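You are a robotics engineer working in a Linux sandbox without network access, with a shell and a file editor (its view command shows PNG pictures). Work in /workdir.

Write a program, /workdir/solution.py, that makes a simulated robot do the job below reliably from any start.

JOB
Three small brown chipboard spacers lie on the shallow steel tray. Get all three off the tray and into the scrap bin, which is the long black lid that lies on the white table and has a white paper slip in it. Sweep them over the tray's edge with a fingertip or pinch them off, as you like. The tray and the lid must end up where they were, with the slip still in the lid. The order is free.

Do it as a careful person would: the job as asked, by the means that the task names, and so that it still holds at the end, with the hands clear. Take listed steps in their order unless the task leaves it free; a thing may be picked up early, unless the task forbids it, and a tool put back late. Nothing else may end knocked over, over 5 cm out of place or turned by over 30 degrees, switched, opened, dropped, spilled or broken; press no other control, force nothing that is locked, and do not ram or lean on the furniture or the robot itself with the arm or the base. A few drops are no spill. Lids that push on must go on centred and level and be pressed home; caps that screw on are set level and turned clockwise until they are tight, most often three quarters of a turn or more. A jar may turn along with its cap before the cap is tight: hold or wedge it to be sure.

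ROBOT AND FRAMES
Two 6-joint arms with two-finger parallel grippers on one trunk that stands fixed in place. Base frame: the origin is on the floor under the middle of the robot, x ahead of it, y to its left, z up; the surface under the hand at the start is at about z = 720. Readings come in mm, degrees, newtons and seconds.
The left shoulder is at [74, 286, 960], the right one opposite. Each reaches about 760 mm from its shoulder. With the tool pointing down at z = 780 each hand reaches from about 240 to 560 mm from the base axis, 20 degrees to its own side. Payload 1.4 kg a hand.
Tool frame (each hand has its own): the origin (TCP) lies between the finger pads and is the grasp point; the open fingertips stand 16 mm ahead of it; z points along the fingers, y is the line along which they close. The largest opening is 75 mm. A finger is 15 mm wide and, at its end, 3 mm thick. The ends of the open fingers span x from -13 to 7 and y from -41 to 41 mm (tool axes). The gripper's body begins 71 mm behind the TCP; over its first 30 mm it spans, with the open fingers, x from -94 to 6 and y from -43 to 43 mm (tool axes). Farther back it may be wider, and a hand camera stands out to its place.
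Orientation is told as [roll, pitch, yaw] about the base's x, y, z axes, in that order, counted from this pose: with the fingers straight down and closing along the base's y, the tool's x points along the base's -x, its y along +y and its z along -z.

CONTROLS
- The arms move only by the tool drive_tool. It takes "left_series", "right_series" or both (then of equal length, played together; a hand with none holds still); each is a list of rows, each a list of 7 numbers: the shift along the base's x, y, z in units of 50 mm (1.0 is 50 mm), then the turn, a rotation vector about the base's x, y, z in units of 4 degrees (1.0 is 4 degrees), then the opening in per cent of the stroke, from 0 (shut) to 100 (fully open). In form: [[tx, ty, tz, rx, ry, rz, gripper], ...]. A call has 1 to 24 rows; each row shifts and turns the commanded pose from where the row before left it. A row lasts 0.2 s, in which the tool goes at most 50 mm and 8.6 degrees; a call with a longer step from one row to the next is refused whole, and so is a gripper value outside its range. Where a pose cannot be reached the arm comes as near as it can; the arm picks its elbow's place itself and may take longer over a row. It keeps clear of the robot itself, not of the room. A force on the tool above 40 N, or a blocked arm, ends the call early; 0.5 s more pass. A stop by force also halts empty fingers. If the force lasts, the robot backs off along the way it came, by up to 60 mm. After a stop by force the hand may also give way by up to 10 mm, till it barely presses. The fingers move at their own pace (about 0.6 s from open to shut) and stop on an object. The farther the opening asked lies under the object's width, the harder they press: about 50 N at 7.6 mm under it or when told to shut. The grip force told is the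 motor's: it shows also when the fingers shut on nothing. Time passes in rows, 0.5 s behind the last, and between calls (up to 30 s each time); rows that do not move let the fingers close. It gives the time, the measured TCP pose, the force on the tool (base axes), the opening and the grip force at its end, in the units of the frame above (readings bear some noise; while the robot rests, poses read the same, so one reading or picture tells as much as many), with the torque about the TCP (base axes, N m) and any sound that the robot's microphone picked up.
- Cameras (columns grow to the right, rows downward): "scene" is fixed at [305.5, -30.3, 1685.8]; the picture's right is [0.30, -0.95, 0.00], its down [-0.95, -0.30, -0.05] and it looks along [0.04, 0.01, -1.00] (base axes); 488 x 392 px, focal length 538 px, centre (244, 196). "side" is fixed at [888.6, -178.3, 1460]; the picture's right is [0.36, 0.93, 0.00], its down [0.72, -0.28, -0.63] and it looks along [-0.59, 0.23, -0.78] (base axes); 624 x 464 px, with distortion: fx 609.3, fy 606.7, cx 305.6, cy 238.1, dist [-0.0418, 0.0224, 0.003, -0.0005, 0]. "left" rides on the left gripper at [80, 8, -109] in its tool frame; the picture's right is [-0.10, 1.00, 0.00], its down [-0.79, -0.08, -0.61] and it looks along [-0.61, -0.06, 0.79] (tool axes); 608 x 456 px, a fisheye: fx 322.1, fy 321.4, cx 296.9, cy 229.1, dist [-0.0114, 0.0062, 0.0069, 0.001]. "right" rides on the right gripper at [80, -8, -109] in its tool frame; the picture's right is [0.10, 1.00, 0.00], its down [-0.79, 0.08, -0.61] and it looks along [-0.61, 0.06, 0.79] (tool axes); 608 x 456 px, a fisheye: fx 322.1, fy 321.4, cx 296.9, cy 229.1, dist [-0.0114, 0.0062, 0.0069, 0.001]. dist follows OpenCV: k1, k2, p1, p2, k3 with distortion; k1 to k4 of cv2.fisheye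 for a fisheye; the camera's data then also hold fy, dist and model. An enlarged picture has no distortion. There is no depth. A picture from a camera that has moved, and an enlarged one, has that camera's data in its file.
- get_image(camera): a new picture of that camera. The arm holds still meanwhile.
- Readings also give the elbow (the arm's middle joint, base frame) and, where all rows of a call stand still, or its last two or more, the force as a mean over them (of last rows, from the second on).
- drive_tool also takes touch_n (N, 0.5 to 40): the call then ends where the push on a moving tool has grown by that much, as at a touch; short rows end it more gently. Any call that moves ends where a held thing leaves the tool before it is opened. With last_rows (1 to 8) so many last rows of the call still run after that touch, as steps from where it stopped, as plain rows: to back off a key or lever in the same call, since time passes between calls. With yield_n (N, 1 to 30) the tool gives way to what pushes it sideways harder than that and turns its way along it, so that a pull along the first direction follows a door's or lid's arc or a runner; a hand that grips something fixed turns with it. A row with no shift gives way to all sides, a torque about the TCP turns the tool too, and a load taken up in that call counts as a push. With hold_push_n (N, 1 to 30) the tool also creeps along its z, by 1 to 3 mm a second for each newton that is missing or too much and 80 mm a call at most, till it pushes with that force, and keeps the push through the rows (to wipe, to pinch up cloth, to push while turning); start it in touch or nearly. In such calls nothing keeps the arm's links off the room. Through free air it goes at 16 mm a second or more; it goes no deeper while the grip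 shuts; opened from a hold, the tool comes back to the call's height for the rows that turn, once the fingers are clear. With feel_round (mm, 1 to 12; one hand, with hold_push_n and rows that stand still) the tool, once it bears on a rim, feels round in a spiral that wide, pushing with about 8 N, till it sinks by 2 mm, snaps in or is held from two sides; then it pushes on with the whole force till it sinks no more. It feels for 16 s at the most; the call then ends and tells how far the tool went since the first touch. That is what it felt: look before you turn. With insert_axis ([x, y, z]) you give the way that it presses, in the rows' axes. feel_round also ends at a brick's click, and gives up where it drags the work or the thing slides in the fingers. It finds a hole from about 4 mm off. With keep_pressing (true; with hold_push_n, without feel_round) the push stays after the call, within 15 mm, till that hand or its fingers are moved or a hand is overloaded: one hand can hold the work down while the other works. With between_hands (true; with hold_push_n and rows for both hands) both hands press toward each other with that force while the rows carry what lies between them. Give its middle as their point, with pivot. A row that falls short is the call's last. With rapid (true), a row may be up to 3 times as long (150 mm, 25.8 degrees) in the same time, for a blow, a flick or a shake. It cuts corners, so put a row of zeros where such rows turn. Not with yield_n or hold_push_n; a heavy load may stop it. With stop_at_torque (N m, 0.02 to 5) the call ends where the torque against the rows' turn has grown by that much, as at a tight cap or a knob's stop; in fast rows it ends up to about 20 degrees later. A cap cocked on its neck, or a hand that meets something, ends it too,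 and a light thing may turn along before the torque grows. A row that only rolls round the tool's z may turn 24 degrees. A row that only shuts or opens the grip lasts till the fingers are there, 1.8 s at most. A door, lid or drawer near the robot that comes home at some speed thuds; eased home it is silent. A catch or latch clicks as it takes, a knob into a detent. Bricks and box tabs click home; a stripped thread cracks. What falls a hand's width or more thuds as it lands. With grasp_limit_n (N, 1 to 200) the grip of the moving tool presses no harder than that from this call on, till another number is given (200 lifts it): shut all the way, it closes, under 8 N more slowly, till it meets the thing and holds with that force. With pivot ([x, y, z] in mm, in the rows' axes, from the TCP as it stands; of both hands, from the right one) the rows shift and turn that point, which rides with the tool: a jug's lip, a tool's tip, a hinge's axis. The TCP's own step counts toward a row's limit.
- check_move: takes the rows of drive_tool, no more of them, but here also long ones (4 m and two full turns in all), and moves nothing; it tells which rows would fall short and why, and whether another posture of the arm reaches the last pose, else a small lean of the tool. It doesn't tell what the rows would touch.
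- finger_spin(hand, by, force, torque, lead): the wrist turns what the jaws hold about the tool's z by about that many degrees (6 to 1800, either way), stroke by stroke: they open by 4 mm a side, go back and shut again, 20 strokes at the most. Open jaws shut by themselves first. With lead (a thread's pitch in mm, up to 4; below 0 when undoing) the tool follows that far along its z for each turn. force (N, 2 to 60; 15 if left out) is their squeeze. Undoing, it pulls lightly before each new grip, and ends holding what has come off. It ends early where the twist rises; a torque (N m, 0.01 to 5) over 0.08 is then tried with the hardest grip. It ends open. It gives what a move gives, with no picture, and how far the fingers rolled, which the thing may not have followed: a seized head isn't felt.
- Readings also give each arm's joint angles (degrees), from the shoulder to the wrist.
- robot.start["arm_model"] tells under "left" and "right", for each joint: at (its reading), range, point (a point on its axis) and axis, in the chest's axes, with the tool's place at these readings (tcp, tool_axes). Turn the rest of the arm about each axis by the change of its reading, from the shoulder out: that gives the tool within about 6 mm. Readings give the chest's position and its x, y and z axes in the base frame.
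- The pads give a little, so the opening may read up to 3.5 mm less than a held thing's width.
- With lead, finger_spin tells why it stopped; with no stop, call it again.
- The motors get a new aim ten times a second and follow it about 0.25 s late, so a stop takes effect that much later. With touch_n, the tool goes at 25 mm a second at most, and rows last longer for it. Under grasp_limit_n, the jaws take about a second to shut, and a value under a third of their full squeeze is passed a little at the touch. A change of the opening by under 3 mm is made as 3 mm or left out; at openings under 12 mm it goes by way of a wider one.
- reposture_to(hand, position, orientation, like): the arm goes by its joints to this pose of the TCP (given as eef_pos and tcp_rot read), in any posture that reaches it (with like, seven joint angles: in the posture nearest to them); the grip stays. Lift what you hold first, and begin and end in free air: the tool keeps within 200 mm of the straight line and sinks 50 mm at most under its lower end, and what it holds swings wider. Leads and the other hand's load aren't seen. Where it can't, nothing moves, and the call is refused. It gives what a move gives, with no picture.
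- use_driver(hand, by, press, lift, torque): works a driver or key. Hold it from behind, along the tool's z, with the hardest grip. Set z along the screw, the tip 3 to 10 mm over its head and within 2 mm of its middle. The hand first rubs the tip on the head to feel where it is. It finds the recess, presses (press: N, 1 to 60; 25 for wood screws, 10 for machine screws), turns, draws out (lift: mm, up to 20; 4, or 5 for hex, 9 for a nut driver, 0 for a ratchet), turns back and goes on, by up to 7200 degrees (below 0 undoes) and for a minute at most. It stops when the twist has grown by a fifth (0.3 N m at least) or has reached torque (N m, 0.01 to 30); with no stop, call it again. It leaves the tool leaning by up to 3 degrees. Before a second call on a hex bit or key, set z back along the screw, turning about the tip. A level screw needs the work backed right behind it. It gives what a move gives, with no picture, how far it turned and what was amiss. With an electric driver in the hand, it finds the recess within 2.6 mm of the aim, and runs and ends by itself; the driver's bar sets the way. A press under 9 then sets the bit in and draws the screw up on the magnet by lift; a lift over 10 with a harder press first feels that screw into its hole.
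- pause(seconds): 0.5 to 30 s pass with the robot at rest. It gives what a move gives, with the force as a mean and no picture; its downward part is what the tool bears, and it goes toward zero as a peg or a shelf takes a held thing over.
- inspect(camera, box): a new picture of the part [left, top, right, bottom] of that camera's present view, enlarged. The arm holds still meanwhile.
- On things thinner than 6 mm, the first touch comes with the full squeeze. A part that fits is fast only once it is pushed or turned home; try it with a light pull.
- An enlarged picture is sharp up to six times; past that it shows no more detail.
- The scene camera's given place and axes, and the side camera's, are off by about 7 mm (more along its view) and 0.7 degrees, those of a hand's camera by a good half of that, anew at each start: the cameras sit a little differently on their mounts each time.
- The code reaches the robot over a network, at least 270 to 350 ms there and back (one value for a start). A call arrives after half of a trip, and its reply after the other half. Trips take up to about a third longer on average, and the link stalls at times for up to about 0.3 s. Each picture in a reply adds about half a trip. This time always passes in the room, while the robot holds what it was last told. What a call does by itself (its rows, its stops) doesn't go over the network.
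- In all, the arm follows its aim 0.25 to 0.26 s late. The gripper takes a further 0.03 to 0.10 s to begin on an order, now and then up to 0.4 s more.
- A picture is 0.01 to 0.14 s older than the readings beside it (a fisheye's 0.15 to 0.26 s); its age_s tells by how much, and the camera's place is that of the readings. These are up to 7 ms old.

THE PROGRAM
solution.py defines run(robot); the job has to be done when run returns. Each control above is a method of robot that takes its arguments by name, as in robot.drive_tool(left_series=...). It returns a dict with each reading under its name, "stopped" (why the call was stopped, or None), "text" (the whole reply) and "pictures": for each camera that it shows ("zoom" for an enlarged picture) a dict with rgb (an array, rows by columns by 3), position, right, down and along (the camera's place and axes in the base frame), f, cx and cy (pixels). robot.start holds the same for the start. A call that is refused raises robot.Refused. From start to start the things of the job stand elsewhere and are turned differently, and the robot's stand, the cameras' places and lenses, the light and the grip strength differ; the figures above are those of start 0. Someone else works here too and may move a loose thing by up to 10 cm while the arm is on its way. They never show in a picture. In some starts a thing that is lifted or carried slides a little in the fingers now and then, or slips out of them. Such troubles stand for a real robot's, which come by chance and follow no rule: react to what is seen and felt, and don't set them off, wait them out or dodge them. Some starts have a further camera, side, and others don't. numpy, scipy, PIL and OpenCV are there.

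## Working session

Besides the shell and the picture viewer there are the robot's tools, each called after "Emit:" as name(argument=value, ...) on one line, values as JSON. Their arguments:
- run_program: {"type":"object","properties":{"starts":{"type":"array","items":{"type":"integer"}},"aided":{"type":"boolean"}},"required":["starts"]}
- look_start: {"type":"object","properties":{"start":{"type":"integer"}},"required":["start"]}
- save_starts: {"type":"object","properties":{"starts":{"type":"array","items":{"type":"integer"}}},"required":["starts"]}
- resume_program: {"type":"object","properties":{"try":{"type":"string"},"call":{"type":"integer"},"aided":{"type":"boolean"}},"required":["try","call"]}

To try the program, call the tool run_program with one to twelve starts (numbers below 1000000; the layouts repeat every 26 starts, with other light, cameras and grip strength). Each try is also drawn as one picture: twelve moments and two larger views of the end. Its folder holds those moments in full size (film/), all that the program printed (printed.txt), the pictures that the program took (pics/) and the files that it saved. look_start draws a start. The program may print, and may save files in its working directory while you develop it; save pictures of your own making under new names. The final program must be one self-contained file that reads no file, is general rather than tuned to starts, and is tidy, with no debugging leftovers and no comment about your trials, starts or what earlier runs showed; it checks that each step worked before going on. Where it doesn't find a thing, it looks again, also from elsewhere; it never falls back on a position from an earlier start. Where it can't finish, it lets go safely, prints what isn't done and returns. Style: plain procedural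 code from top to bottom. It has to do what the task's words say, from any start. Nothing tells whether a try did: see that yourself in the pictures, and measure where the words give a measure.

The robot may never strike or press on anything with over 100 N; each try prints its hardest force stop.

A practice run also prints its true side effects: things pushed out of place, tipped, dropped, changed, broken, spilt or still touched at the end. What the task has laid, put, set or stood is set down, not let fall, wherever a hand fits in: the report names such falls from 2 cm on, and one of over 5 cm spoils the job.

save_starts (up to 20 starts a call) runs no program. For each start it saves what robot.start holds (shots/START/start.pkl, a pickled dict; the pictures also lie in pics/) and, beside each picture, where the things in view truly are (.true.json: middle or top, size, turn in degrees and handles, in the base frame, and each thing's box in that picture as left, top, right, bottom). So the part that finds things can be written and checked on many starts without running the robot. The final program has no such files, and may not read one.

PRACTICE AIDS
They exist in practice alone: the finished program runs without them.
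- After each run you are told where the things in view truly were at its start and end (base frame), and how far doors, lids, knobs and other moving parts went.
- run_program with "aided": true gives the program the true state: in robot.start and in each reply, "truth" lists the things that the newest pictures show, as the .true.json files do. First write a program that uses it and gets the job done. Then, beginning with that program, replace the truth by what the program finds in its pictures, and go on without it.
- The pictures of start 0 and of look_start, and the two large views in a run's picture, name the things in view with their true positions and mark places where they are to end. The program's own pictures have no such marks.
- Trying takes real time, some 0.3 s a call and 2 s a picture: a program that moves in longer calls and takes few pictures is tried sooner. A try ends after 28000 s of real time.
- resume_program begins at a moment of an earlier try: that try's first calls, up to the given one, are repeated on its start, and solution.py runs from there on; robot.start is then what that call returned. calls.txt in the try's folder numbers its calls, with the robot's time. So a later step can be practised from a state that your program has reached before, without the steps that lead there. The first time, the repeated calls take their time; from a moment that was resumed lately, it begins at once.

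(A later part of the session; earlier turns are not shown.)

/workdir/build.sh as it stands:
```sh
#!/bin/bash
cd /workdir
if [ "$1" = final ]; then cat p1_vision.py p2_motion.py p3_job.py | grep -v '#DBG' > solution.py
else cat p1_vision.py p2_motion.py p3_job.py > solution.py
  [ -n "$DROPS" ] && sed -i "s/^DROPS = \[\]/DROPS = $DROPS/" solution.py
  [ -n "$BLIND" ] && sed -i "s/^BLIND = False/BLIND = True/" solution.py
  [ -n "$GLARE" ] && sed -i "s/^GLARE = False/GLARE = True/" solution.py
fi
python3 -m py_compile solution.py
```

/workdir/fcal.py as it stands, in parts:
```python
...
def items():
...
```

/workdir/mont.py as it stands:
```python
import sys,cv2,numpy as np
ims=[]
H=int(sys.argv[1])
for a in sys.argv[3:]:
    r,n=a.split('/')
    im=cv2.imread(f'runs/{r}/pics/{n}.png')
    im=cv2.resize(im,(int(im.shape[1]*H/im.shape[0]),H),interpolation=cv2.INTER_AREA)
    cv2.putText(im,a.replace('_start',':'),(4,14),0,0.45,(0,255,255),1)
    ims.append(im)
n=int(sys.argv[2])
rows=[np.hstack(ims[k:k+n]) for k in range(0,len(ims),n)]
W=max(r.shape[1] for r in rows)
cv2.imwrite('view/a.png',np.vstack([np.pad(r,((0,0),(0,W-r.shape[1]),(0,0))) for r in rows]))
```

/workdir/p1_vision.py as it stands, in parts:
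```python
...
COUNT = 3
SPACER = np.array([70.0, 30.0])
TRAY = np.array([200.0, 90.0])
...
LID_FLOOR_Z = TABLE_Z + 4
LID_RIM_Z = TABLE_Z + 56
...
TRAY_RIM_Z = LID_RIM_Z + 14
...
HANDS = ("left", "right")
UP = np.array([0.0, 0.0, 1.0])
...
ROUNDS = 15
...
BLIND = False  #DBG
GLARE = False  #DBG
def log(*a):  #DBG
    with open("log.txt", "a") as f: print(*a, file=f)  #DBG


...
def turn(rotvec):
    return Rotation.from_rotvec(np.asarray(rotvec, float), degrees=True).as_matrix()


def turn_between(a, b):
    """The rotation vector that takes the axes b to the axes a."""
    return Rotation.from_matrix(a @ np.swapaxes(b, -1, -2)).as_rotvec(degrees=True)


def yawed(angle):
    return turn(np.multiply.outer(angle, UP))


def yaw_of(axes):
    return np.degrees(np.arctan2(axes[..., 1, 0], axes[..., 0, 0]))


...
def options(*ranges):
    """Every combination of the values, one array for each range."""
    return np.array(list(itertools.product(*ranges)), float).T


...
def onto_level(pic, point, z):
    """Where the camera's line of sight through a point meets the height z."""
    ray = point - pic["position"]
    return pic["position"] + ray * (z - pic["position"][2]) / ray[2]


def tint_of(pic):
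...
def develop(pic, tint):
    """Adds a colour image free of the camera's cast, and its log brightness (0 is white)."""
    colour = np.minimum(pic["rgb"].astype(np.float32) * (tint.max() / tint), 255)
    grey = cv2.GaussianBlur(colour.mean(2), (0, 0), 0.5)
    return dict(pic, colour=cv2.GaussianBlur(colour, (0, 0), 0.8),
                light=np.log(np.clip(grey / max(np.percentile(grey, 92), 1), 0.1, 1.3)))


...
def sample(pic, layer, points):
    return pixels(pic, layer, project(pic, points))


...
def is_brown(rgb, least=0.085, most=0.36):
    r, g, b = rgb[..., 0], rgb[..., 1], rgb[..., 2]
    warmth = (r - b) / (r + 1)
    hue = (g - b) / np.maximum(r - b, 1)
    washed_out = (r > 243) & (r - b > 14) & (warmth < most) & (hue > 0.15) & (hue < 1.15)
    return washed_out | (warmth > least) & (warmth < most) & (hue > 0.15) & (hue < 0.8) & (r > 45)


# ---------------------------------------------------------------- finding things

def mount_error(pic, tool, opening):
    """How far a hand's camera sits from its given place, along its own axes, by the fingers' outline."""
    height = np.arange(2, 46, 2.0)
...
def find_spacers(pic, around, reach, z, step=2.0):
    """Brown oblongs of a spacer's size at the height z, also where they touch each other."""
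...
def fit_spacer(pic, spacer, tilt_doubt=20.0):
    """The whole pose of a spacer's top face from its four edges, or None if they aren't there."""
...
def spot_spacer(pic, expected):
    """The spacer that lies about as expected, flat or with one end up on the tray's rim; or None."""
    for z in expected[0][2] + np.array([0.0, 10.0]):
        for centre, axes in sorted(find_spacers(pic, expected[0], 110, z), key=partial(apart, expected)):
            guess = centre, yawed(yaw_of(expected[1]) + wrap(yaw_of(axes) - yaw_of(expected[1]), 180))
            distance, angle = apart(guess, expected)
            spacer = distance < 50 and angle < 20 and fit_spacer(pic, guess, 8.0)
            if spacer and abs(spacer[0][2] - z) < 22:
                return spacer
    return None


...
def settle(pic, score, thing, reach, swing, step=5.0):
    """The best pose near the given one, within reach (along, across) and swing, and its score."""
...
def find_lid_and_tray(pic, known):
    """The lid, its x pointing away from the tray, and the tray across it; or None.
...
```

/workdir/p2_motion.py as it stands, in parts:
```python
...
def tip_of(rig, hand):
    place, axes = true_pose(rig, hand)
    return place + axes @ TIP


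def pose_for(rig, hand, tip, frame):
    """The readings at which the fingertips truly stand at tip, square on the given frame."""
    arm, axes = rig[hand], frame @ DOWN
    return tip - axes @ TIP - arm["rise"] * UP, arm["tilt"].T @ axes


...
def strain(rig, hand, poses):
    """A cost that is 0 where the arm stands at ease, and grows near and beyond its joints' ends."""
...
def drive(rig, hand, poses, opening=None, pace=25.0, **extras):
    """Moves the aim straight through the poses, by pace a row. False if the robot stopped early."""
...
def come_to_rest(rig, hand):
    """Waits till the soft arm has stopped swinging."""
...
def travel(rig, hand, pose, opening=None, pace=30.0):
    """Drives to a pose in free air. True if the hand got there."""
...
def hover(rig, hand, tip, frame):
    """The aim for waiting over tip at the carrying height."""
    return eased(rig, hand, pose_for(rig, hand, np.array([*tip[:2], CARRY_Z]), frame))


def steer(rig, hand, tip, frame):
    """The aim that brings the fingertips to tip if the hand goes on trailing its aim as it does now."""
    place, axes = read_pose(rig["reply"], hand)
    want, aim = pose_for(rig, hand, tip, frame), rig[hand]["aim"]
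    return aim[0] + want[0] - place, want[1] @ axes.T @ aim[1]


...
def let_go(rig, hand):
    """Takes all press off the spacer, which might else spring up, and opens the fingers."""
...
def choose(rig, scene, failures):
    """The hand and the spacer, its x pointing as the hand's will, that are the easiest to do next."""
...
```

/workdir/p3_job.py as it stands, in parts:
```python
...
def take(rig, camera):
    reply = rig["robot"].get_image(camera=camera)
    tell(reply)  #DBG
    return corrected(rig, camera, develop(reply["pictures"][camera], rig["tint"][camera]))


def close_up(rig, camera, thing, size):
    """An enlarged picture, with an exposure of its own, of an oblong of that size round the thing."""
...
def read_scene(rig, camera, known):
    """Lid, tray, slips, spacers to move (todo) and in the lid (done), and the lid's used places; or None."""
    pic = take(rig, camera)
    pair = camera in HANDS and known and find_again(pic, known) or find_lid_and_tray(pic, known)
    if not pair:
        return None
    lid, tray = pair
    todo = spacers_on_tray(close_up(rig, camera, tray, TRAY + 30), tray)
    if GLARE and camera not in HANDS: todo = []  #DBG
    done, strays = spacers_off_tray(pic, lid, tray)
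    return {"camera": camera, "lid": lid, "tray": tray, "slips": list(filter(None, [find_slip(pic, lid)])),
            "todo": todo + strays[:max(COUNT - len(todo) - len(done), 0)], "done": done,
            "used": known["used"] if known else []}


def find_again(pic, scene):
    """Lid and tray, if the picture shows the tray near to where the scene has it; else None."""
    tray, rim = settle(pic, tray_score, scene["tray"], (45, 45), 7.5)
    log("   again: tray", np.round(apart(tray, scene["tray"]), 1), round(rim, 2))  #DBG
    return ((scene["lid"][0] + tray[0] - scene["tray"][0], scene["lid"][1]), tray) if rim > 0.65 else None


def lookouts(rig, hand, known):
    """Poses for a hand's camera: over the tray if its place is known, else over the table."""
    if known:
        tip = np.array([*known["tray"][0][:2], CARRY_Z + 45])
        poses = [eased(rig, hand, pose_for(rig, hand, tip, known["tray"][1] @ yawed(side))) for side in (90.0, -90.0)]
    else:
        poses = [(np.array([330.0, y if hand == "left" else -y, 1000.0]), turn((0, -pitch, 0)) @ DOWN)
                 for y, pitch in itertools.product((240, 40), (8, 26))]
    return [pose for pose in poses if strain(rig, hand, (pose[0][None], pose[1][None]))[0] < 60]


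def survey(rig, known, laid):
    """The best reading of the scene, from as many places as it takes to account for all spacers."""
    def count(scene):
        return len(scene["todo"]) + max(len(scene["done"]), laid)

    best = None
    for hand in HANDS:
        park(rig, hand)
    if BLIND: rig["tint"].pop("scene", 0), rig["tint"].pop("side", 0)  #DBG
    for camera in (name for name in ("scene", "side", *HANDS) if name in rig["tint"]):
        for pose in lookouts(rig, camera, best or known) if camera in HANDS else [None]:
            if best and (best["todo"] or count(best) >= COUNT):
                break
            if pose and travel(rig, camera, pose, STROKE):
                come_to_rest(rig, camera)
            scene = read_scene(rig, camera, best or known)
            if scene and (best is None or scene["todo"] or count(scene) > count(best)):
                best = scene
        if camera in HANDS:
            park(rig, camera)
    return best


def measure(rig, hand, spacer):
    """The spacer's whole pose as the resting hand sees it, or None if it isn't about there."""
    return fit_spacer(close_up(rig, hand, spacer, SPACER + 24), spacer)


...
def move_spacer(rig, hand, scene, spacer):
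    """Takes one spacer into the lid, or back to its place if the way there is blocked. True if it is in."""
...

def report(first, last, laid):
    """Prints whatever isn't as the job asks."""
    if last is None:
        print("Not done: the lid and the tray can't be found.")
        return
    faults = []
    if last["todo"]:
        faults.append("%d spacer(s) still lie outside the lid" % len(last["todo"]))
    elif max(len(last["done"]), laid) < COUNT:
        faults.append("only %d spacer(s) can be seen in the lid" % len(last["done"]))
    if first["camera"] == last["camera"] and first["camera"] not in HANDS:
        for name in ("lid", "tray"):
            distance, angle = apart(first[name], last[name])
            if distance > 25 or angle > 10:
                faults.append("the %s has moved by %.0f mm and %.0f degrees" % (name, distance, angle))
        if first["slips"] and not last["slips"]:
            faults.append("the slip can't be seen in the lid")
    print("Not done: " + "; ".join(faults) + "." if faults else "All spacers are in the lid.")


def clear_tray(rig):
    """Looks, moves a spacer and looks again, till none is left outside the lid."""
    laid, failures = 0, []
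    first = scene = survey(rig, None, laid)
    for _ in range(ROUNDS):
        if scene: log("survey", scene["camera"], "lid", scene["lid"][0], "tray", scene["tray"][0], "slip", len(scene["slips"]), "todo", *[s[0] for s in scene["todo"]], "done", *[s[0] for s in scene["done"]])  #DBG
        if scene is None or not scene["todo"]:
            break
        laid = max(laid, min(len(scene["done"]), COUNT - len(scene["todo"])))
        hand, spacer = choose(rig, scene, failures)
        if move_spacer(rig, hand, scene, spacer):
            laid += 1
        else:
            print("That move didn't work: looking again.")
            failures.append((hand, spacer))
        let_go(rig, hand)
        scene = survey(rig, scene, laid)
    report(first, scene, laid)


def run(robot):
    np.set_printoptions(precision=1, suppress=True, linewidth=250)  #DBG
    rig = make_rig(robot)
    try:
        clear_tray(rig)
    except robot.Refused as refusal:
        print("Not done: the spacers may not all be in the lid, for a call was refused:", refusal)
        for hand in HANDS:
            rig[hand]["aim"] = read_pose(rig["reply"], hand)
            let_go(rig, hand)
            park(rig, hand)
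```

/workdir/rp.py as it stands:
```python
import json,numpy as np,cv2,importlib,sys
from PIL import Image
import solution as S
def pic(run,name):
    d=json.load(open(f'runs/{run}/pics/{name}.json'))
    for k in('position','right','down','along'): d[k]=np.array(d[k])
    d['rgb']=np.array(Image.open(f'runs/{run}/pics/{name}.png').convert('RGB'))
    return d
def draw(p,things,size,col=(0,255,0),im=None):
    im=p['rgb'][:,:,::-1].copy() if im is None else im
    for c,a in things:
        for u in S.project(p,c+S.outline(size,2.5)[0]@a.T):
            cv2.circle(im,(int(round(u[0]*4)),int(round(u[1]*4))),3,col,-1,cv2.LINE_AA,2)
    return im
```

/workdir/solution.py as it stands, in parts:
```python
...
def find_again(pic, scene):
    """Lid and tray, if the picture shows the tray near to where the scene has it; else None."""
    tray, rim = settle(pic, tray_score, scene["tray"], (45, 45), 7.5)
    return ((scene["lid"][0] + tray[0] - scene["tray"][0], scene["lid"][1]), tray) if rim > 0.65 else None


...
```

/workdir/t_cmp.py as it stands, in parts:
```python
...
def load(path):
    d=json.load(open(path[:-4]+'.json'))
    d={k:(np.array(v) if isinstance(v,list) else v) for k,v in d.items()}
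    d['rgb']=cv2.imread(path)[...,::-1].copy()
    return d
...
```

View /workdir/view/a.png

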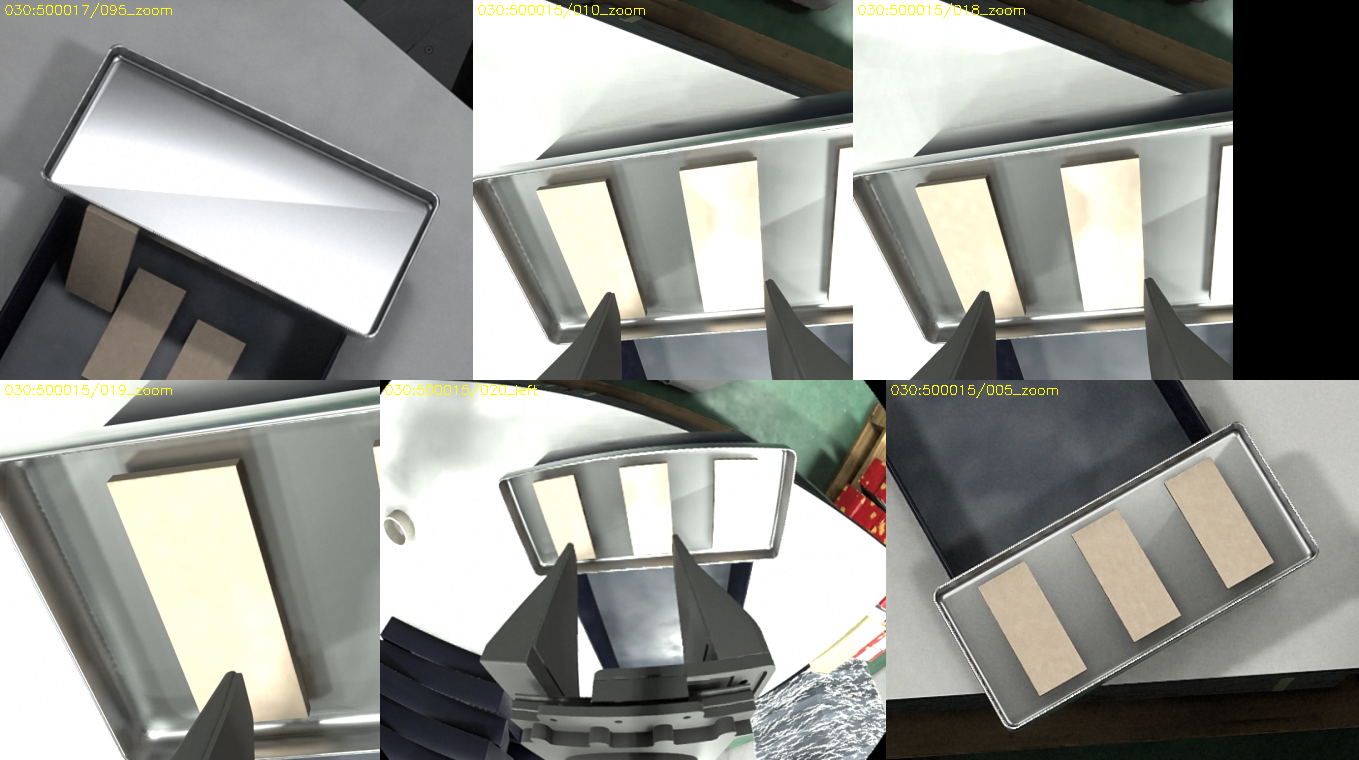

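```bash
cd /workdir && cat > t_stat.py <<'E'
import sys,glob,os,numpy as np,cv2,json,collections
R=collections.defaultdict(list)
for run in sorted(sum((glob.glob(f'runs/{r}_start*') for r in sys.argv[1:]),[])):
    files=sorted(glob.glob(run+'/pics/*.png'))
    for i,f in enumerate(files):
        d=json.load(open(f[:-4]+'.json')); kind=f.split('_')[-1][:-4]
        if kind=='zoom':
            if d['position'][2]>1200: cam='scene' if d['position'][2]>1550 else 'side'
            else: cam=min((abs(j-i),g.split('_')[-1][:-4]) for j,g in enumerate(files) if g.endswith(('left.png','right.png')) and '000_' not in g)[1]
        else: cam=kind
        g=cv2.imread(f).astype(float).mean(2); lin=(g/255)**2.2
        R[run[5:],cam].append((f.split('/')[-1][:3],kind=='zoom',g.mean(),np.median(g),255*lin.mean()**(1/2.2),np.percentile(g,90),(g>250).mean()))
for key in [('030_start500015','left'),('030_start500015','right'),('030_start500015','scene'),('027_start70021','left'),('028_start70034','right')]:
    print(key)
    for r in R[key]: print('  ',r[0],'zoom' if r[1] else 'full',*(f'{x:6.1f}' for x in r[2:6]),f'{r[6]:.2f}')
for grp in (('left','right'),('scene',)):
    m=sorted((round(np.mean([r[4] for r in v if r[1]])),k) for k,v in R.items() if k[1] in grp and any(r[1] for r in v))
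    print(grp,len(m),[x[0] for x in m]); print(m[-5:])
E
python3 t_stat.py 023 025 027 028 029 030 031
```

```text
('030_start500015', 'left')
   000 full  158.2  151.7  182.7  255.0 0.32
   010 zoom  169.8  181.0  189.9  255.0 0.27
   018 zoom  163.5  169.7  183.8  254.7 0.18
   019 zoom  170.0  150.0  184.9  254.7 0.16
   020 full  158.6  156.7  183.1  255.0 0.30
   021 full  163.2  165.3  186.9  255.0 0.34
('030_start500015', 'right')
   000 full  121.1  105.3  145.6  218.7 0.00
   030 zoom  100.4   87.3  118.3  187.3 0.00
   031 zoom  110.7  110.3  126.5  176.7 0.00
   032 full  116.7  102.0  141.2  214.3 0.00
   036 zoom   86.8   78.0   98.9  145.3 0.00
   068 zoom   92.4   82.3  110.1  187.0 0.00
   069 zoom  114.3  103.0  128.1  185.0 0.00
   070 full  108.1   96.0  132.8  217.3 0.01
   074 zoom   98.0   95.3  110.4  160.7 0.00
   093 zoom   82.1   73.7   99.7  173.3 0.00
   094 zoom  104.4   93.0  119.8  177.0 0.00
   095 full  112.2   98.3  138.0  228.0 0.01
   099 zoom   90.6   92.3  103.4  138.7 0.00
   132 zoom  106.2   90.3  127.3  235.0 0.00
   133 zoom  109.9  109.0  129.4  211.7 0.00
   134 full  126.8  127.0  149.8  226.7 0.00
   137 zoom   92.5   76.3  114.0  190.3 0.00
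('030_start500015', 'scene')
   000 full  103.4   79.7  124.6  184.7 0.00
   004 full  121.0   98.7  140.9  201.7 0.00
   005 zoom  110.5  110.0  130.1  189.0 0.00
   013 full  116.5   94.7  136.0  195.0 0.00
   014 zoom  110.5  110.0  130.0  189.0 0.00
   024 full  116.5   94.3  136.0  195.3 0.00
   025 zoom  110.5  110.0  130.0  189.0 0.00
   062 full  116.6   94.7  136.1  195.0 0.00
   063 zoom  110.8  115.7  130.4  188.3 0.00
   087 full  116.6   94.7  136.1  195.0 0.00
   088 zoom  110.1  116.0  130.0  188.0 0.00
   126 full  116.7   95.3  136.1  195.0 0.00
   127 zoom  108.5  116.3  127.6  187.3 0.00
   160 full  116.8   95.3  136.2  195.3 0.00
   161 zoom  108.3  119.7  127.9  187.3 0.00
('027_start70021', 'left')
   000 full  141.7  125.7  169.0  254.7 0.23
   009 zoom  121.1  114.7  141.9  218.3 0.00
   010 zoom  126.7  120.7  140.7  220.0 0.00
   011 full  137.5  121.3  165.0  253.0 0.16
   015 zoom  116.7  113.7  128.7  197.3 0.00
   045 zoom  118.0  122.3  137.3  199.0 0.00
   046 zoom  131.2  129.0  143.2  209.3 0.01
   047 full  132.3  112.3  159.2  249.0 0.09
   052 zoom  125.0  129.3  137.2  196.7 0.01
   056 zoom  119.4  122.7  132.0  190.3 0.01
   086 zoom  134.8  149.0  158.4  231.0 0.01
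   087 zoom  150.0  152.7  165.2  241.7 0.01
   095 zoom  120.0  131.0  141.5  207.7 0.00
   096 zoom  140.1  140.0  155.4  230.3 0.01
   097 full  140.1  122.3  167.6  252.0 0.12
   101 zoom  122.6  122.0  136.1  203.3 0.00
   104 zoom  131.1  129.0  144.8  217.3 0.01
('028_start70034', 'right')
   000 full  108.6   85.7  133.4  210.0 0.00
   080 zoom  103.2   96.3  124.8  228.0 0.00
   081 zoom   90.5   72.0  115.7  202.3 0.01
   082 full  117.8  113.3  141.6  205.7 0.00
   086 zoom   92.0   58.0  127.6  243.0 0.08
   089 zoom   82.4   51.7  116.1  224.7 0.00
('left', 'right') 87 [100, 100, 101, 104, 112, 113, 113, 114, 114, 115, 115, 116, 116, 116, 116, 116, 117, 118, 118, 119, 119, 119, 120, 120, 120, 121, 121, 121, 121, 121, 121, 122, 123, 123, 123, 123, 123, 124, 124, 125, 125, 125, 126, 126, 127, 127, 127, 128, 128, 128, 128, 129, 129, 129, 129, 129, 129, 130, 130, 130, 131, 131, 131, 132, 132, 132, 132, 133, 134, 135, 135, 136, 137, 138, 138, 138, 140, 141, 141, 143, 144, 147, 151, 152, 157, 186, 188]
[(151, ('028_start70025', 'left')), (152, ('029_start500005', 'left')), (157, ('025_start70002', 'left')), (186, ('030_start500015', 'left')), (188, ('025_start70003', 'right'))]
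('scene',) 74 [113, 116, 116, 118, 118, 121, 122, 127, 127, 129, 129, 130, 131, 131, 131, 133, 134, 134, 134, 135, 135, 135, 136, 137, 138, 138, 138, 138, 139, 139, 139, 140, 141, 141, 142, 142, 143, 143, 144, 145, 145, 146, 146, 147, 147, 148, 148, 149, 149, 151, 153, 153, 154, 155, 156, 158, 159, 159, 159, 159, 160, 160, 160, 162, 164, 166, 167, 168, 172, 176, 177, 177, 185, 187]
[(176, ('031_start500025', 'scene')), (177, ('025_start70003', 'scene')), (177, ('029_start500006', 'scene')), (185, ('023_start26', 'scene')), (187, ('025_start70011', 'scene'))]
```

```bash
cd /workdir && python3 - <<'E'
s=open('p1_vision.py').read()
s=s.replace('''    return washed_out | (warmth > least) & (warmth < most) & (hue > 0.15) & (hue < 0.8) & (r > 45)
''','''    return washed_out | (warmth > least) & (warmth < most) & (hue > 0.15) & (hue < 0.8) & (r > 45)


def whites_as_brown(pic):
    """The picture with its blown-out parts in pale brown, for an overexposed spacer may look white."""
    return dict(pic, colour=np.minimum(pic["colour"], np.float32([255, 235, 210])))
''')
s=s.replace('''    for z in expected[0][2] + np.array([0.0, 10.0]):
        for centre, axes in sorted(find_spacers(pic, expected[0], 110, z), key=partial(apart, expected)):''','''    for view, z in itertools.product((pic, whites_as_brown(pic)), expected[0][2] + np.array([0.0, 10.0])):
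        for centre, axes in sorted(find_spacers(view, expected[0], 110, z), key=partial(apart, expected)):''')
s=s.replace('''angle < 20 and fit_spacer(pic, guess, 8.0)''','''angle < 20 and fit_spacer(view, guess, 8.0)''')
open('p1_vision.py','w').write(s)
s=open('p3_job.py').read()
s=s.replace('''    return fit_spacer(close_up(rig, hand, spacer, SPACER + 24), spacer)
''','''    pic = close_up(rig, hand, spacer, SPACER + 24)
    return fit_spacer(pic, spacer) or fit_spacer(whites_as_brown(pic), spacer)
''')
s=s.replace('''settle(pic, tray_score, scene["tray"], (45, 45), 7.5)''','''settle(pic, tray_score, scene["tray"], (75, 45), 7.5)''')
open('p3_job.py','w').write(s)
E
./build.sh final && cat > t_pale.py <<'E'
import numpy as np,cv2,solution as S
from t_cmp import load
import rp
run='runs/030_start500015/pics/'
t=S.tint_of(load(run+'000_left.png')); print(t)
ims=[]
for n in ('010_zoom','018_zoom'):
    p=S.develop(load(run+n+'.png'),t)
    exp=(np.array([313,-41,784.]),S.yawed(26.+180))
    for v,name in ((p,'plain'),(S.whites_as_brown(p),'pale')):
        gs=S.find_spacers(v,exp[0],110,784.)
        fs=[S.fit_spacer(v,g,8.0) for g in gs]
        print(n,name,[(g[0].round(),None if f is None else (f[0].round(1),S.turn_between(f[1],S.yawed(S.yaw_of(f[1]))).round(1))) for g,f in zip(gs,fs)])
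    ims.append(rp.draw(p,[f for f in fs if f],S.SPACER,(0,160,0)))
p=S.develop(load(run+'020_left.png'),t)
tray=(np.array([313,-41,790.]),S.yawed(116.))
for d in (0,60,-60):
    r=S.settle(p,S.tray_score,(tray[0]+d*tray[1][:,0],tray[1]),(75,45),7.5); print(d,r[0][0].round(1),round(float(r[1]),2))
cv2.imwrite('view/a.png',cv2.resize(np.hstack(ims),None,fx=.7,fy=.7,interpolation=cv2.INTER_AREA))
E
python3 t_pale.py
```

```text
[0.9949495 1.0144508 0.9878788]
010_zoom plain []
010_zoom pale [(array([ 281., -113.,  784.]), None), (array([ 389., -115.,  784.]), None), (array([337., -79., 784.]), (array([341.8, -79.3, 781.6]), array([ 2.3,  4.8, -0.1]))), (array([311., -27., 784.]), (array([312. , -26.9, 785.6]), array([ 1.9,  4.5, -0.1])))]
018_zoom plain [(array([337., -79., 784.]), (array([340.7, -79.1, 782.7]), array([ 1.7,  4.9, -0.1])))]
018_zoom pale [(array([ 283., -117.,  784.]), None), (array([ 387., -115.,  784.]), None), (array([337., -79., 784.]), (array([340.9, -79.1, 782.3]), array([ 2.3,  5.1, -0.1]))), (array([311., -27., 784.]), (array([311.5, -26.8, 785.6]), array([ 1.6,  4.3, -0.1])))]
0 [308.  -25.2 790. ] 0.92
60 [308.  -25.2 790. ] 0.92
-60 [308.  -25.2 790. ] 0.92
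```

View /workdir/view/a.png

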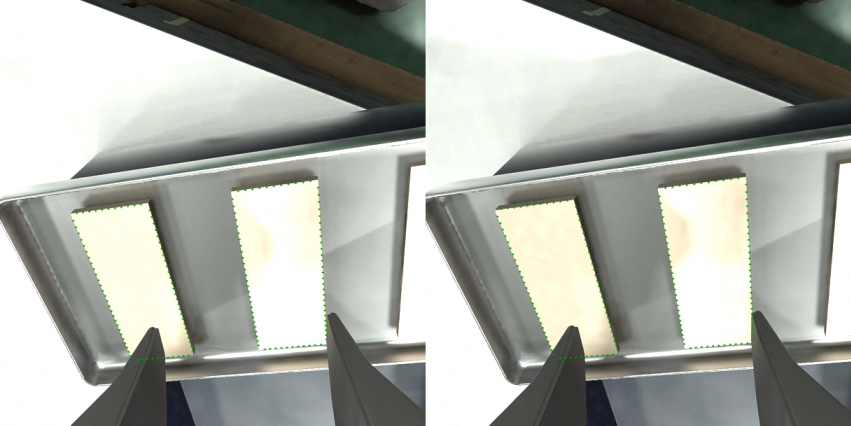

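```bash
cd /workdir && cat >> p1_vision.py <<'E'


def leaning_spacers(pic, lid, tray):
    """A spacer that stands on end in the lid and leans on the tray, as a list of one or none."""
    across, slope = options(np.arange(-64, 65, 2), np.arange(56, 81, 3))
    axes = lid[1] @ turn(np.outer(slope, (0, 1, 0)))
    tops = tray[0] + TRAY[1] / 2 * lid[1][:, 0] + np.outer(across, lid[1][:, 1])
    tops[:, 2] = LID_FLOOR_Z + SPACER[0] * np.sin(np.radians(slope))
    feet = tops + SPACER[0] * axes[..., 0]
    face = tops[:, None] + options(np.arange(10, 64, 4), (-12, -6, 0, 6, 12), (0,)).T @ axes.swapaxes(1, 2)
    floor = feet[:, None] + options((7, 11, 15), (-12, -6, 0, 6, 12), (0,)).T @ lid[1].T
    brown = [is_brown(sample(pic, "colour", points), 0.1).mean(1) for points in (face, floor)]
    scores = (brown[0] - brown[1]) * ((onto_level(pic, feet, TRAY_RIM_Z) - tops) @ lid[1][:, 0] > 12)
    best = scores > scores.max() - 0.03
    LEAN_SCORE[:] = scores.max(), across[best].mean(), slope[best].mean()  #DBG
    return [((tops + feet)[best].mean(0) / 2, lid[1])] if scores.max() > 0.85 else []
E
python3 - <<'E'
s=open('/workdir/p1_vision.py').read()
s=s.replace('''    return pic["position"] + ray * (z - pic["position"][2]) / ray[2]''','''    return pic["position"] + ray * (z - pic["position"][2]) / ray[..., 2:]''')
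s=s.replace('GLARE = False  #DBG\n','GLARE = False  #DBG\nLEAN_SCORE = []  #DBG\n')
open('/workdir/p1_vision.py','w').write(s)
E
./build.sh && cat > t_lean.py <<'E'
import sys,glob,os,numpy as np,cv2
from multiprocessing import Pool
import solution as N
from t_cmp import load
N.log=lambda *a:None
def one(run):
    out=[]
    for cam in ('scene','side'):
        files=sorted(glob.glob(f'{run}/pics/*_{cam}.png'))
        if len(files)<2: continue
        t=N.tint_of(load(files[0])); known=None
        for f in files[1:]:
            p=N.develop(load(f),t)
            if known is None:
                pair=N.find_lid_and_tray(p,None)
                if not pair: continue
                known={'lid':pair[0],'tray':pair[1]}
            pair=N.find_again(p,known) or (known['lid'],known['tray'])
            N.leaning_spacers(p,*pair)
            out.append(([round(float(x),2) for x in N.LEAN_SCORE],f[5:]))
    return out
if __name__=='__main__':
    runs=sorted(sum((glob.glob(f'runs/{r}_start*') for r in sys.argv[1:]),[]))
    with Pool(2) as P: R=sorted(sum(P.map(one,runs),[]),reverse=True)
    print(len(R))
    for r in R[:14]: print(r)
E
OMP_NUM_THREADS=1 OPENBLAS_NUM_THREADS=1 timeout 560 python3 t_lean.py 023 024 025 027 028 029 030 031
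```

```text
337
([1.0, 16.0, 57.5], '023_start63/pics/028_scene.png')
([1.0, -55.0, 63.5], '030_start500017/pics/094_scene.png')
([0.52, 2.0, 56.0], '023_start63/pics/102_scene.png')
([0.43, -60.0, 80.0], '023_start32/pics/065_scene.png')
([0.39, 32.0, 62.0], '030_start500013/pics/079_scene.png')
([0.39, 32.0, 60.5], '030_start500013/pics/116_scene.png')
([0.36, 32.0, 62.0], '030_start500013/pics/043_scene.png')
([0.3, 5.0, 56.0], '023_start63/pics/103_side.png')
([0.27, 7.0, 56.0], '023_start63/pics/067_scene.png')
([0.26, -40.57, 59.0], '025_start70003/pics/071_scene.png')
([0.21, -42.0, 59.5], '025_start70003/pics/105_scene.png')
([0.2, 40.0, 62.0], '030_start500015/pics/160_scene.png')
([0.2, -5.0, 66.5], '027_start70016/pics/076_scene.png')
([0.2, -5.0, 63.5], '027_start70016/pics/040_scene.png')
```

```bash
cd /workdir && grep 'TRUTH\|FAILED\|survey' runs/023_start63/log.txt | cut -c1-210 | head -8; ls runs/023_start63/pics | grep png | paste -sd' '; python3 mont.py 380 3 023_start63/028_scene 023_start63/029_zoom 023_start63/102_scene
```

```text
   TRUTH core[450,-277,729]/90 lid[578,22,748]/107 offcut[393,28,782]/107 offcut[411,-29,782]/107 offcut[429,-87,782]/107
survey scene lid [573.8  20.  776. ] tray [414.6 -32.  790. ] slip 1 todo [427.7 -87.8 784. ] [410.5 -31.  784. ] [393.2  25.8 784. ] done
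   TRUTH core[450,-277,729]/90 dish[411,-29,783]/17 lid[578,22,748]/107 offcut[393,28,782]/107 offcut[411,-29,782]/107 offcut[429,-87,782]/107 slip[623,89,725]/0
FAILED lay
   TRUTH core[450,-277,729]/90 lid[578,22,748]/107 offcut[393,27,782]/107 offcut[428,-87,782]/107 offcut[472,4,753]/107/tilt52
survey scene lid [574.   19.4 776. ] tray [413.7 -33.6 790. ] slip 1 todo [427.5 -88.3 784. ] [392.9  25.2 784. ] done
   TRUTH core[450,-277,729]/90 dish[411,-30,783]/17 lid[578,22,748]/107 offcut[393,27,782]/107 offcut[428,-87,782]/107 offcut[472,4,753]/107/tilt52 slip[623,89,725]/0
   TRUTH core[450,-277,729]/90 lid[578,22,748]/107 offcut[428,-88,782]/108 offcut[463,0,726]/108 offcut[494,21,730]/107/tilt7
000_left.png 000_right.png 000_scene.png 000_side.png 004_scene.png 005_zoom.png 009_zoom.png 010_zoom.png 011_left.png 015_zoom.png 028_scene.png 029_zoom.png 033_zoom.png 034_zoom.png 035_left.png 039_zoom.png 067_scene.png 068_zoom.png 072_zoom.png 073_zoom.png 074_right.png 078_zoom.png 102_scene.png 103_side.png 104_zoom.png
```

View /workdir/view/a.png

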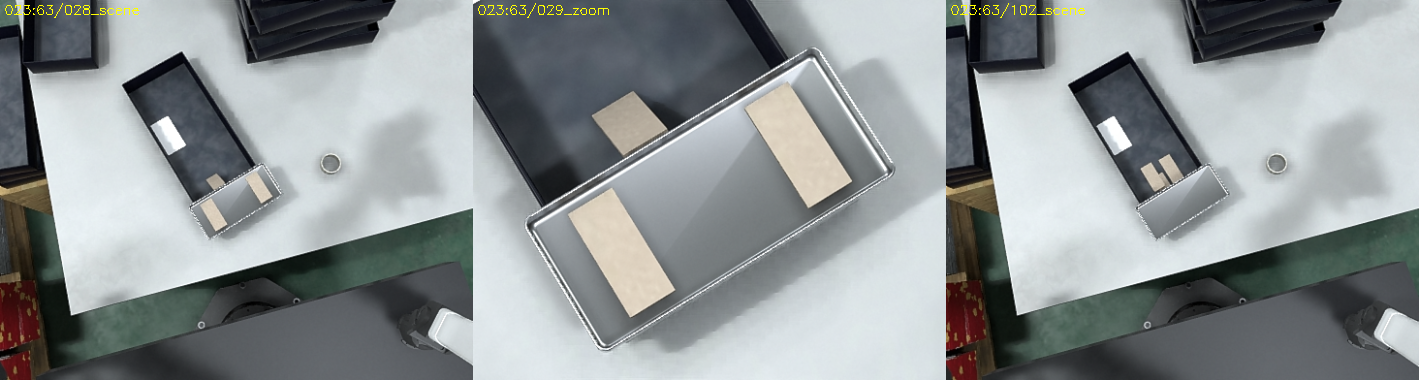

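```bash
cd /workdir && python3 - <<'E'
s=open('p1_vision.py').read()
s=s.replace('''    """A spacer that stands on end in the lid and leans on the tray, as a list of one or none."""
    across, slope = options(np.arange(-64, 65, 2), np.arange(56, 81, 3))''','''    """The top end of a spacer that stands in the lid and leans on the tray, as a list of one or none."""
    across, slope = options(np.arange(-64, 65, 2), np.arange(50, 81, 3))''')
s=s.replace('''    return [((tops + feet)[best].mean(0) / 2, lid[1])] if scores.max() > 0.85 else []''','''    return [tops[best].mean(0)] if scores.max() > 0.8 else []''')
s=s.replace('''    best = scores > scores.max() - 0.03
    LEAN_SCORE[:] = scores.max(), across[best].mean(), slope[best].mean()  #DBG
    return [tops[best].mean(0)] if''','''    best = scores > scores.max() - 0.03  #DBG
    LEAN_SCORE[:] = scores.max(), across[best].mean(), slope[best].mean()  #DBG
    log("   lean", np.round(LEAN_SCORE, 2))  #DBG
    return [tops[scores > scores.max() - 0.03].mean(0)] if''')
open('p1_vision.py','w').write(s)

s=open('p3_job.py').read()
s=s.replace('''    """Lid, tray, slips, spacers to move (todo) and in the lid (done), and the lid's used places; or None."""''',
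'''    """Lid, tray, slips, spacers to move (todo), done and leaning, and the lid's used places; or None."""''')
s=s.replace('''            "used": known["used"] if known else []}''','''            "leaning": leaning_spacers(pic, lid, tray), "used": known["used"] if known else []}''')
s=s.replace('''def lookouts(rig''','''def unfinished(scene):
    return bool(scene and (scene["todo"] or scene["leaning"]))


def lookouts(rig''')
s=s.replace('''            if best and (best["todo"] or count(best) >= COUNT):''','''            if unfinished(best) or best and count(best) >= COUNT:''')
s=s.replace('''(best is None or scene["todo"] or count(scene) > count(best))''','''(best is None or unfinished(scene) or count(scene) > count(best))''')
s=s.replace('''def report(first, last, laid):''','''def topple(rig, scene, gap):
    """Lowers shut fingers beside the leaning spacer, on its wall's side, and sweeps it over into the lid."""
    top, frame = scene["leaning"][0], scene["lid"][1]
    outward = frame[:, 1] * np.copysign(1, (top - scene["tray"][0]) @ frame[:, 1])
    tip = np.array([*top[:2], LID_RIM_Z - 13]) + 16 * frame[:, 0] + (SPACER[1] / 2 + gap) * outward
    hand = min(HANDS, key=lambda name: strain(rig, name, pose_for(rig, name, tip[None], frame[None]))[0]
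               + 30 * (not rig[name]["levelled"]))
    if not travel(rig, hand, hover(rig, hand, tip, frame), 0.0):
        return
    come_to_rest(rig, hand)
    pair = find_again(take(rig, hand), scene)
    if not pair:
        return
    tip += pair[1][0] - scene["tray"][0]
    for height in (45, 32, 18, 0):
        if not drive(rig, hand, [steer(rig, hand, tip + height * UP, frame)], pace=5.0):
            return
        log("   topple", hand, height, (tip_of(rig, hand) - tip) @ frame)  #DBG
    if tip_of(rig, hand)[2] < LID_RIM_Z - 7:
        drive(rig, hand, [steer(rig, hand, tip - 55 * outward, frame)], pace=10.0)


def report(first, last, laid):''')
s=s.replace('''    elif max(len(last["done"]), laid) < COUNT:''','''    elif last["leaning"]:
        faults.append("a spacer in the lid still leans on the tray")
    elif max(len(last["done"]), laid) < COUNT:''')
old=s[s.index('def clear_tray'):s.index('def run(robot)')]
new='''def clear_tray(rig):
    """Looks, moves a spacer and looks again, till all of them lie in the lid."""
    laid, failures, gaps = 0, [], [7.0, 4.0, 10.0, 7.0]
    first = scene = survey(rig, None, laid)
    for _ in range(ROUNDS):
        if scene: log("survey", scene["camera"], "lid", scene["lid"][0], "tray", scene["tray"][0], "slip", len(scene["slips"]), "todo", *[s[0] for s in scene["todo"]], "done", *[s[0] for s in scene["done"]], "leaning", scene["leaning"])  #DBG
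        if scene is None:
            break
        laid = max(laid, min(len(scene["done"]), COUNT - len(scene["todo"])))
        if scene["leaning"] and gaps:
            print("A spacer leans on the tray: tipping it over.")
            topple(rig, scene, gaps.pop(0))
        elif scene["todo"]:
            hand, spacer = choose(rig, scene, failures)
            if move_spacer(rig, hand, scene, spacer):
                laid += 1
            else:
                print("That move didn't work: looking again.")
                failures.append((hand, spacer))
            let_go(rig, hand)
        else:
            break
        scene = survey(rig, scene, laid)
    report(first, scene, laid)


'''
s=s.replace(old,new)
open('p3_job.py','w').write(s)
E
./build.sh && echo OK; sed -n 70,76p runs/030_start500017/calls.txt
```

```text
OK
70 132.8 s drive_tool
71 135.4 s drive_tool
72 136.5 s drive_tool
73 137.9 s drive_tool
74 142.0 s drive_tool
75 142.3 s get_image
76 144.4 s inspect
```

```bash
cd /workdir && DROPS="[55,57,59]" ./build.sh && grep -n '^DROPS' solution.py
```

```text
41:DROPS = [55,57,59]  #DBG
```

Emit:
run_program(starts=[500017,500019,500008,500004,500013,500010], aided=true)

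```text
start 500017: the program ran to its end; ended at 214 s after 111 calls; force stops 0; side effects: none; picture: runs/032_start500017/film.png
truly, at the start (base frame, mm): chipboard offcut middle [429.0, -87.0, 782.0], turned 107.0 degrees; long black lid middle [578.0, 22.0, 748.0], turned 107.0 degrees; chipboard offcut middle [411.0, -29.0, 782.0], turned 107.0 degrees; chipboard offcut middle [393.0, 28.0, 782.0], turned 107.0 degrees; steel glue dish middle [411.0, -29.0, 783.0], turned 17.0 degrees; empty tape core middle [450.0, -277.0, 729.0], turned 90.0 degrees; white paper slip middle [623.0, 89.0, 725.0], its own corners [[673.0, 78.0, 724.0], [659.0, 126.0, 724.0], [573.0, 100.0, 724.0], [587.0, 52.0, 724.0]], 100% lying open
truly, at the end (base frame, mm): chipboard offcut middle [454.0, -44.0, 792.0], turned 108.0 degrees; long black lid middle [578.0, 22.0, 748.0], turned 107.0 degrees; chipboard offcut middle [451.0, -8.0, 759.0], turned 109.0 degrees; chipboard offcut middle [457.0, -11.0, 759.0], turned 109.0 degrees; empty tape core middle [450.0, -277.0, 729.0], turned 90.0 degrees
That move didn't work: looking again.
A spacer leans on the tray: tipping it over.
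That move didn't work: looking again.
A spacer leans on the tray: tipping it over.
A spacer leans on the tray: tipping it over.
A spacer leans on the tray: tipping it over.
That move didn't work: looking again.
Not done: a spacer in the lid still leans on the tray.

start 500019: the program ran to its end; ended at 108 s after 60 calls; force stops 0; side effects: none; picture: runs/032_start500019/film.png
truly, at the start (base frame, mm): chipboard offcut middle [505.0, 383.0, 782.0], turned -46.0 degrees; long black lid middle [422.0, 218.0, 748.0], turned -46.0 degrees; chipboard offcut middle [547.0, 340.0, 782.0], turned -46.0 degrees; chipboard offcut middle [589.0, 297.0, 782.0], turned -46.0 degrees; white paper slip middle [413.0, 138.0, 725.0], its own corners [[363.0, 124.0, 724.0], [398.0, 89.0, 724.0], [462.0, 152.0, 724.0], [428.0, 187.0, 724.0]], 100% lying open; empty tape core middle [450.0, -167.0, 729.0], turned 90.0 degrees
truly, at the end (base frame, mm): chipboard offcut middle [442.0, 293.0, 726.0], turned -43.0 degrees; long black lid middle [422.0, 218.0, 748.0], turned -46.0 degrees; chipboard offcut middle [473.0, 274.0, 726.0], turned -46.0 degrees; chipboard offcut middle [504.0, 240.0, 726.0], turned -47.0 degrees; steel glue dish middle [549.0, 339.0, 783.0], turned -136.0 degrees
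That move didn't work: looking again.
That move didn't work: looking again.
That move didn't work: looking again.
All spacers are in the lid.

start 500008: the program ran to its end; ended at 113 s after 58 calls; force stops 0; side effects: none; picture: runs/032_start500008/film.png
truly, at the start (base frame, mm): chipboard offcut middle [563.0, -202.0, 782.0], turned -158.0 degrees; long black lid middle [441.0, -63.0, 748.0], turned -158.0 degrees; chipboard offcut middle [507.0, -225.0, 782.0], turned -158.0 degrees; chipboard offcut middle [452.0, -247.0, 782.0], turned -158.0 degrees; white paper slip middle [370.0, -24.0, 725.0], its own corners [[376.0, 27.0, 724.0], [330.0, 8.0, 724.0], [364.0, -75.0, 724.0], [410.0, -57.0, 724.0]], 100% lying open; steel glue dish middle [507.0, -225.0, 783.0], turned 112.0 degrees; empty tape core middle [500.0, -385.0, 729.0], turned 90.0 degrees
truly, at the end (base frame, mm): chipboard offcut middle [515.0, -129.0, 726.0], turned -157.0 degrees; long black lid middle [441.0, -63.0, 748.0], turned -158.0 degrees; chipboard offcut middle [467.0, -142.0, 726.0], turned -158.0 degrees; chipboard offcut middle [436.0, -150.0, 726.0], turned -158.0 degrees; empty tape core middle [500.0, -385.0, 729.0], turned 90.0 degrees; steel glue dish middle [509.0, -224.0, 783.0], turned 112.0 degrees
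That move didn't work: looking again.
That move didn't work: looking again.
That move didn't work: looking again.
All spacers are in the lid.

start 500004: the program ran to its end; ended at 104 s after 62 calls; force stops 0; side effects: none; picture: runs/032_start500004/film.png
truly, at the start (base frame, mm): chipboard offcut middle [265.0, 155.0, 782.0], turned 90.0 degrees; long black lid middle [440.0, 213.0, 748.0], turned 90.0 degrees; chipboard offcut middle [265.0, 215.0, 782.0], turned 90.0 degrees; chipboard offcut middle [266.0, 275.0, 782.0], turned 90.0 degrees; steel glue dish middle [265.0, 215.0, 783.0], turned 0.0 degrees; empty tape core middle [335.0, -220.0, 729.0], turned 90.0 degrees; white paper slip middle [503.0, 263.0, 725.0], its own corners [[548.0, 238.0, 724.0], [548.0, 288.0, 724.0], [458.0, 289.0, 724.0], [458.0, 239.0, 724.0]], 100% lying open
truly, at the end (base frame, mm): chipboard offcut middle [361.0, 169.0, 728.0], turned 91.0 degrees; long black lid middle [440.0, 213.0, 748.0], turned 90.0 degrees; chipboard offcut middle [340.0, 202.0, 726.0], turned 83.0 degrees; chipboard offcut middle [347.0, 252.0, 726.0], turned 90.0 degrees; steel glue dish middle [264.0, 214.0, 783.0], turned 0.0 degrees; empty tape core middle [335.0, -220.0, 729.0], turned 90.0 degrees
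That move didn't work: looking again.
That move didn't work: looking again.
That move didn't work: looking again.
All spacers are in the lid.

start 500013: the program ran to its end; ended at 115 s after 59 calls; force stops 0; side effects: none; picture: runs/032_start500013/film.png
truly, at the start (base frame, mm): chipboard offcut middle [398.0, -57.0, 782.0], turned 168.0 degrees; long black lid middle [377.0, 127.0, 748.0], turned 168.0 degrees; chipboard offcut middle [340.0, -44.0, 782.0], turned 168.0 degrees; chipboard offcut middle [281.0, -31.0, 782.0], turned 168.0 degrees; steel glue dish middle [340.0, -44.0, 783.0], turned 78.0 degrees; white paper slip middle [341.0, 199.0, 725.0], its own corners [[375.0, 238.0, 724.0], [326.0, 248.0, 724.0], [307.0, 160.0, 724.0], [356.0, 150.0, 724.0]], 100% lying open; empty tape core middle [501.0, -220.0, 729.0], turned 90.0 degrees
truly, at the end (base frame, mm): chipboard offcut middle [401.0, 43.0, 726.0], turned 168.0 degrees; long black lid middle [377.0, 127.0, 748.0], turned 168.0 degrees; chipboard offcut middle [352.0, 36.0, 726.0], turned 166.0 degrees; chipboard offcut middle [317.0, 39.0, 726.0], turned 160.0 degrees; white paper slip middle [341.0, 199.0, 725.0], its own corners [[375.0, 237.0, 724.0], [326.0, 248.0, 724.0], [307.0, 160.0, 724.0], [356.0, 150.0, 724.0]], 100% lying open
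That move didn't work: looking again.
That move didn't work: looking again.
That move didn't work: looking again.
All spacers are in the lid.

start 500010: the program ran to its end; ended at 117 s after 59 calls; force stops 0; side effects: none; picture: runs/032_start500010/film.png
truly, at the start (base frame, mm): chipboard offcut middle [407.0, 59.0, 782.0], turned -20.0 degrees; long black lid middle [403.0, -126.0, 748.0], turned -20.0 degrees; chipboard offcut middle [463.0, 38.0, 782.0], turned -20.0 degrees; chipboard offcut middle [520.0, 18.0, 782.0], turned -20.0 degrees; white paper slip middle [429.0, -202.0, 725.0], its own corners [[390.0, -236.0, 724.0], [437.0, -253.0, 724.0], [468.0, -168.0, 724.0], [421.0, -151.0, 724.0]], 100% lying open; steel glue dish middle [463.0, 38.0, 783.0], turned -110.0 degrees; empty tape core middle [450.0, -413.0, 729.0], turned 90.0 degrees
truly, at the end (base frame, mm): chipboard offcut middle [391.0, -23.0, 726.0], turned -19.0 degrees; long black lid middle [403.0, -126.0, 748.0], turned -20.0 degrees; chipboard offcut middle [419.0, -44.0, 726.0], turned -20.0 degrees; chipboard offcut middle [457.0, -67.0, 726.0], turned -20.0 degrees; empty tape core middle [450.0, -413.0, 729.0], turned 90.0 degrees; white paper slip middle [429.0, -202.0, 725.0], its own corners [[390.0, -236.0, 724.0], [437.0, -253.0, 724.0], [468.0, -168.0, 724.0], [421.0, -151.0, 724.0]], 100% lying open
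That move didn't work: looking again.
That move didn't work: looking again.
That move didn't work: looking again.
All spacers are in the lid.
```

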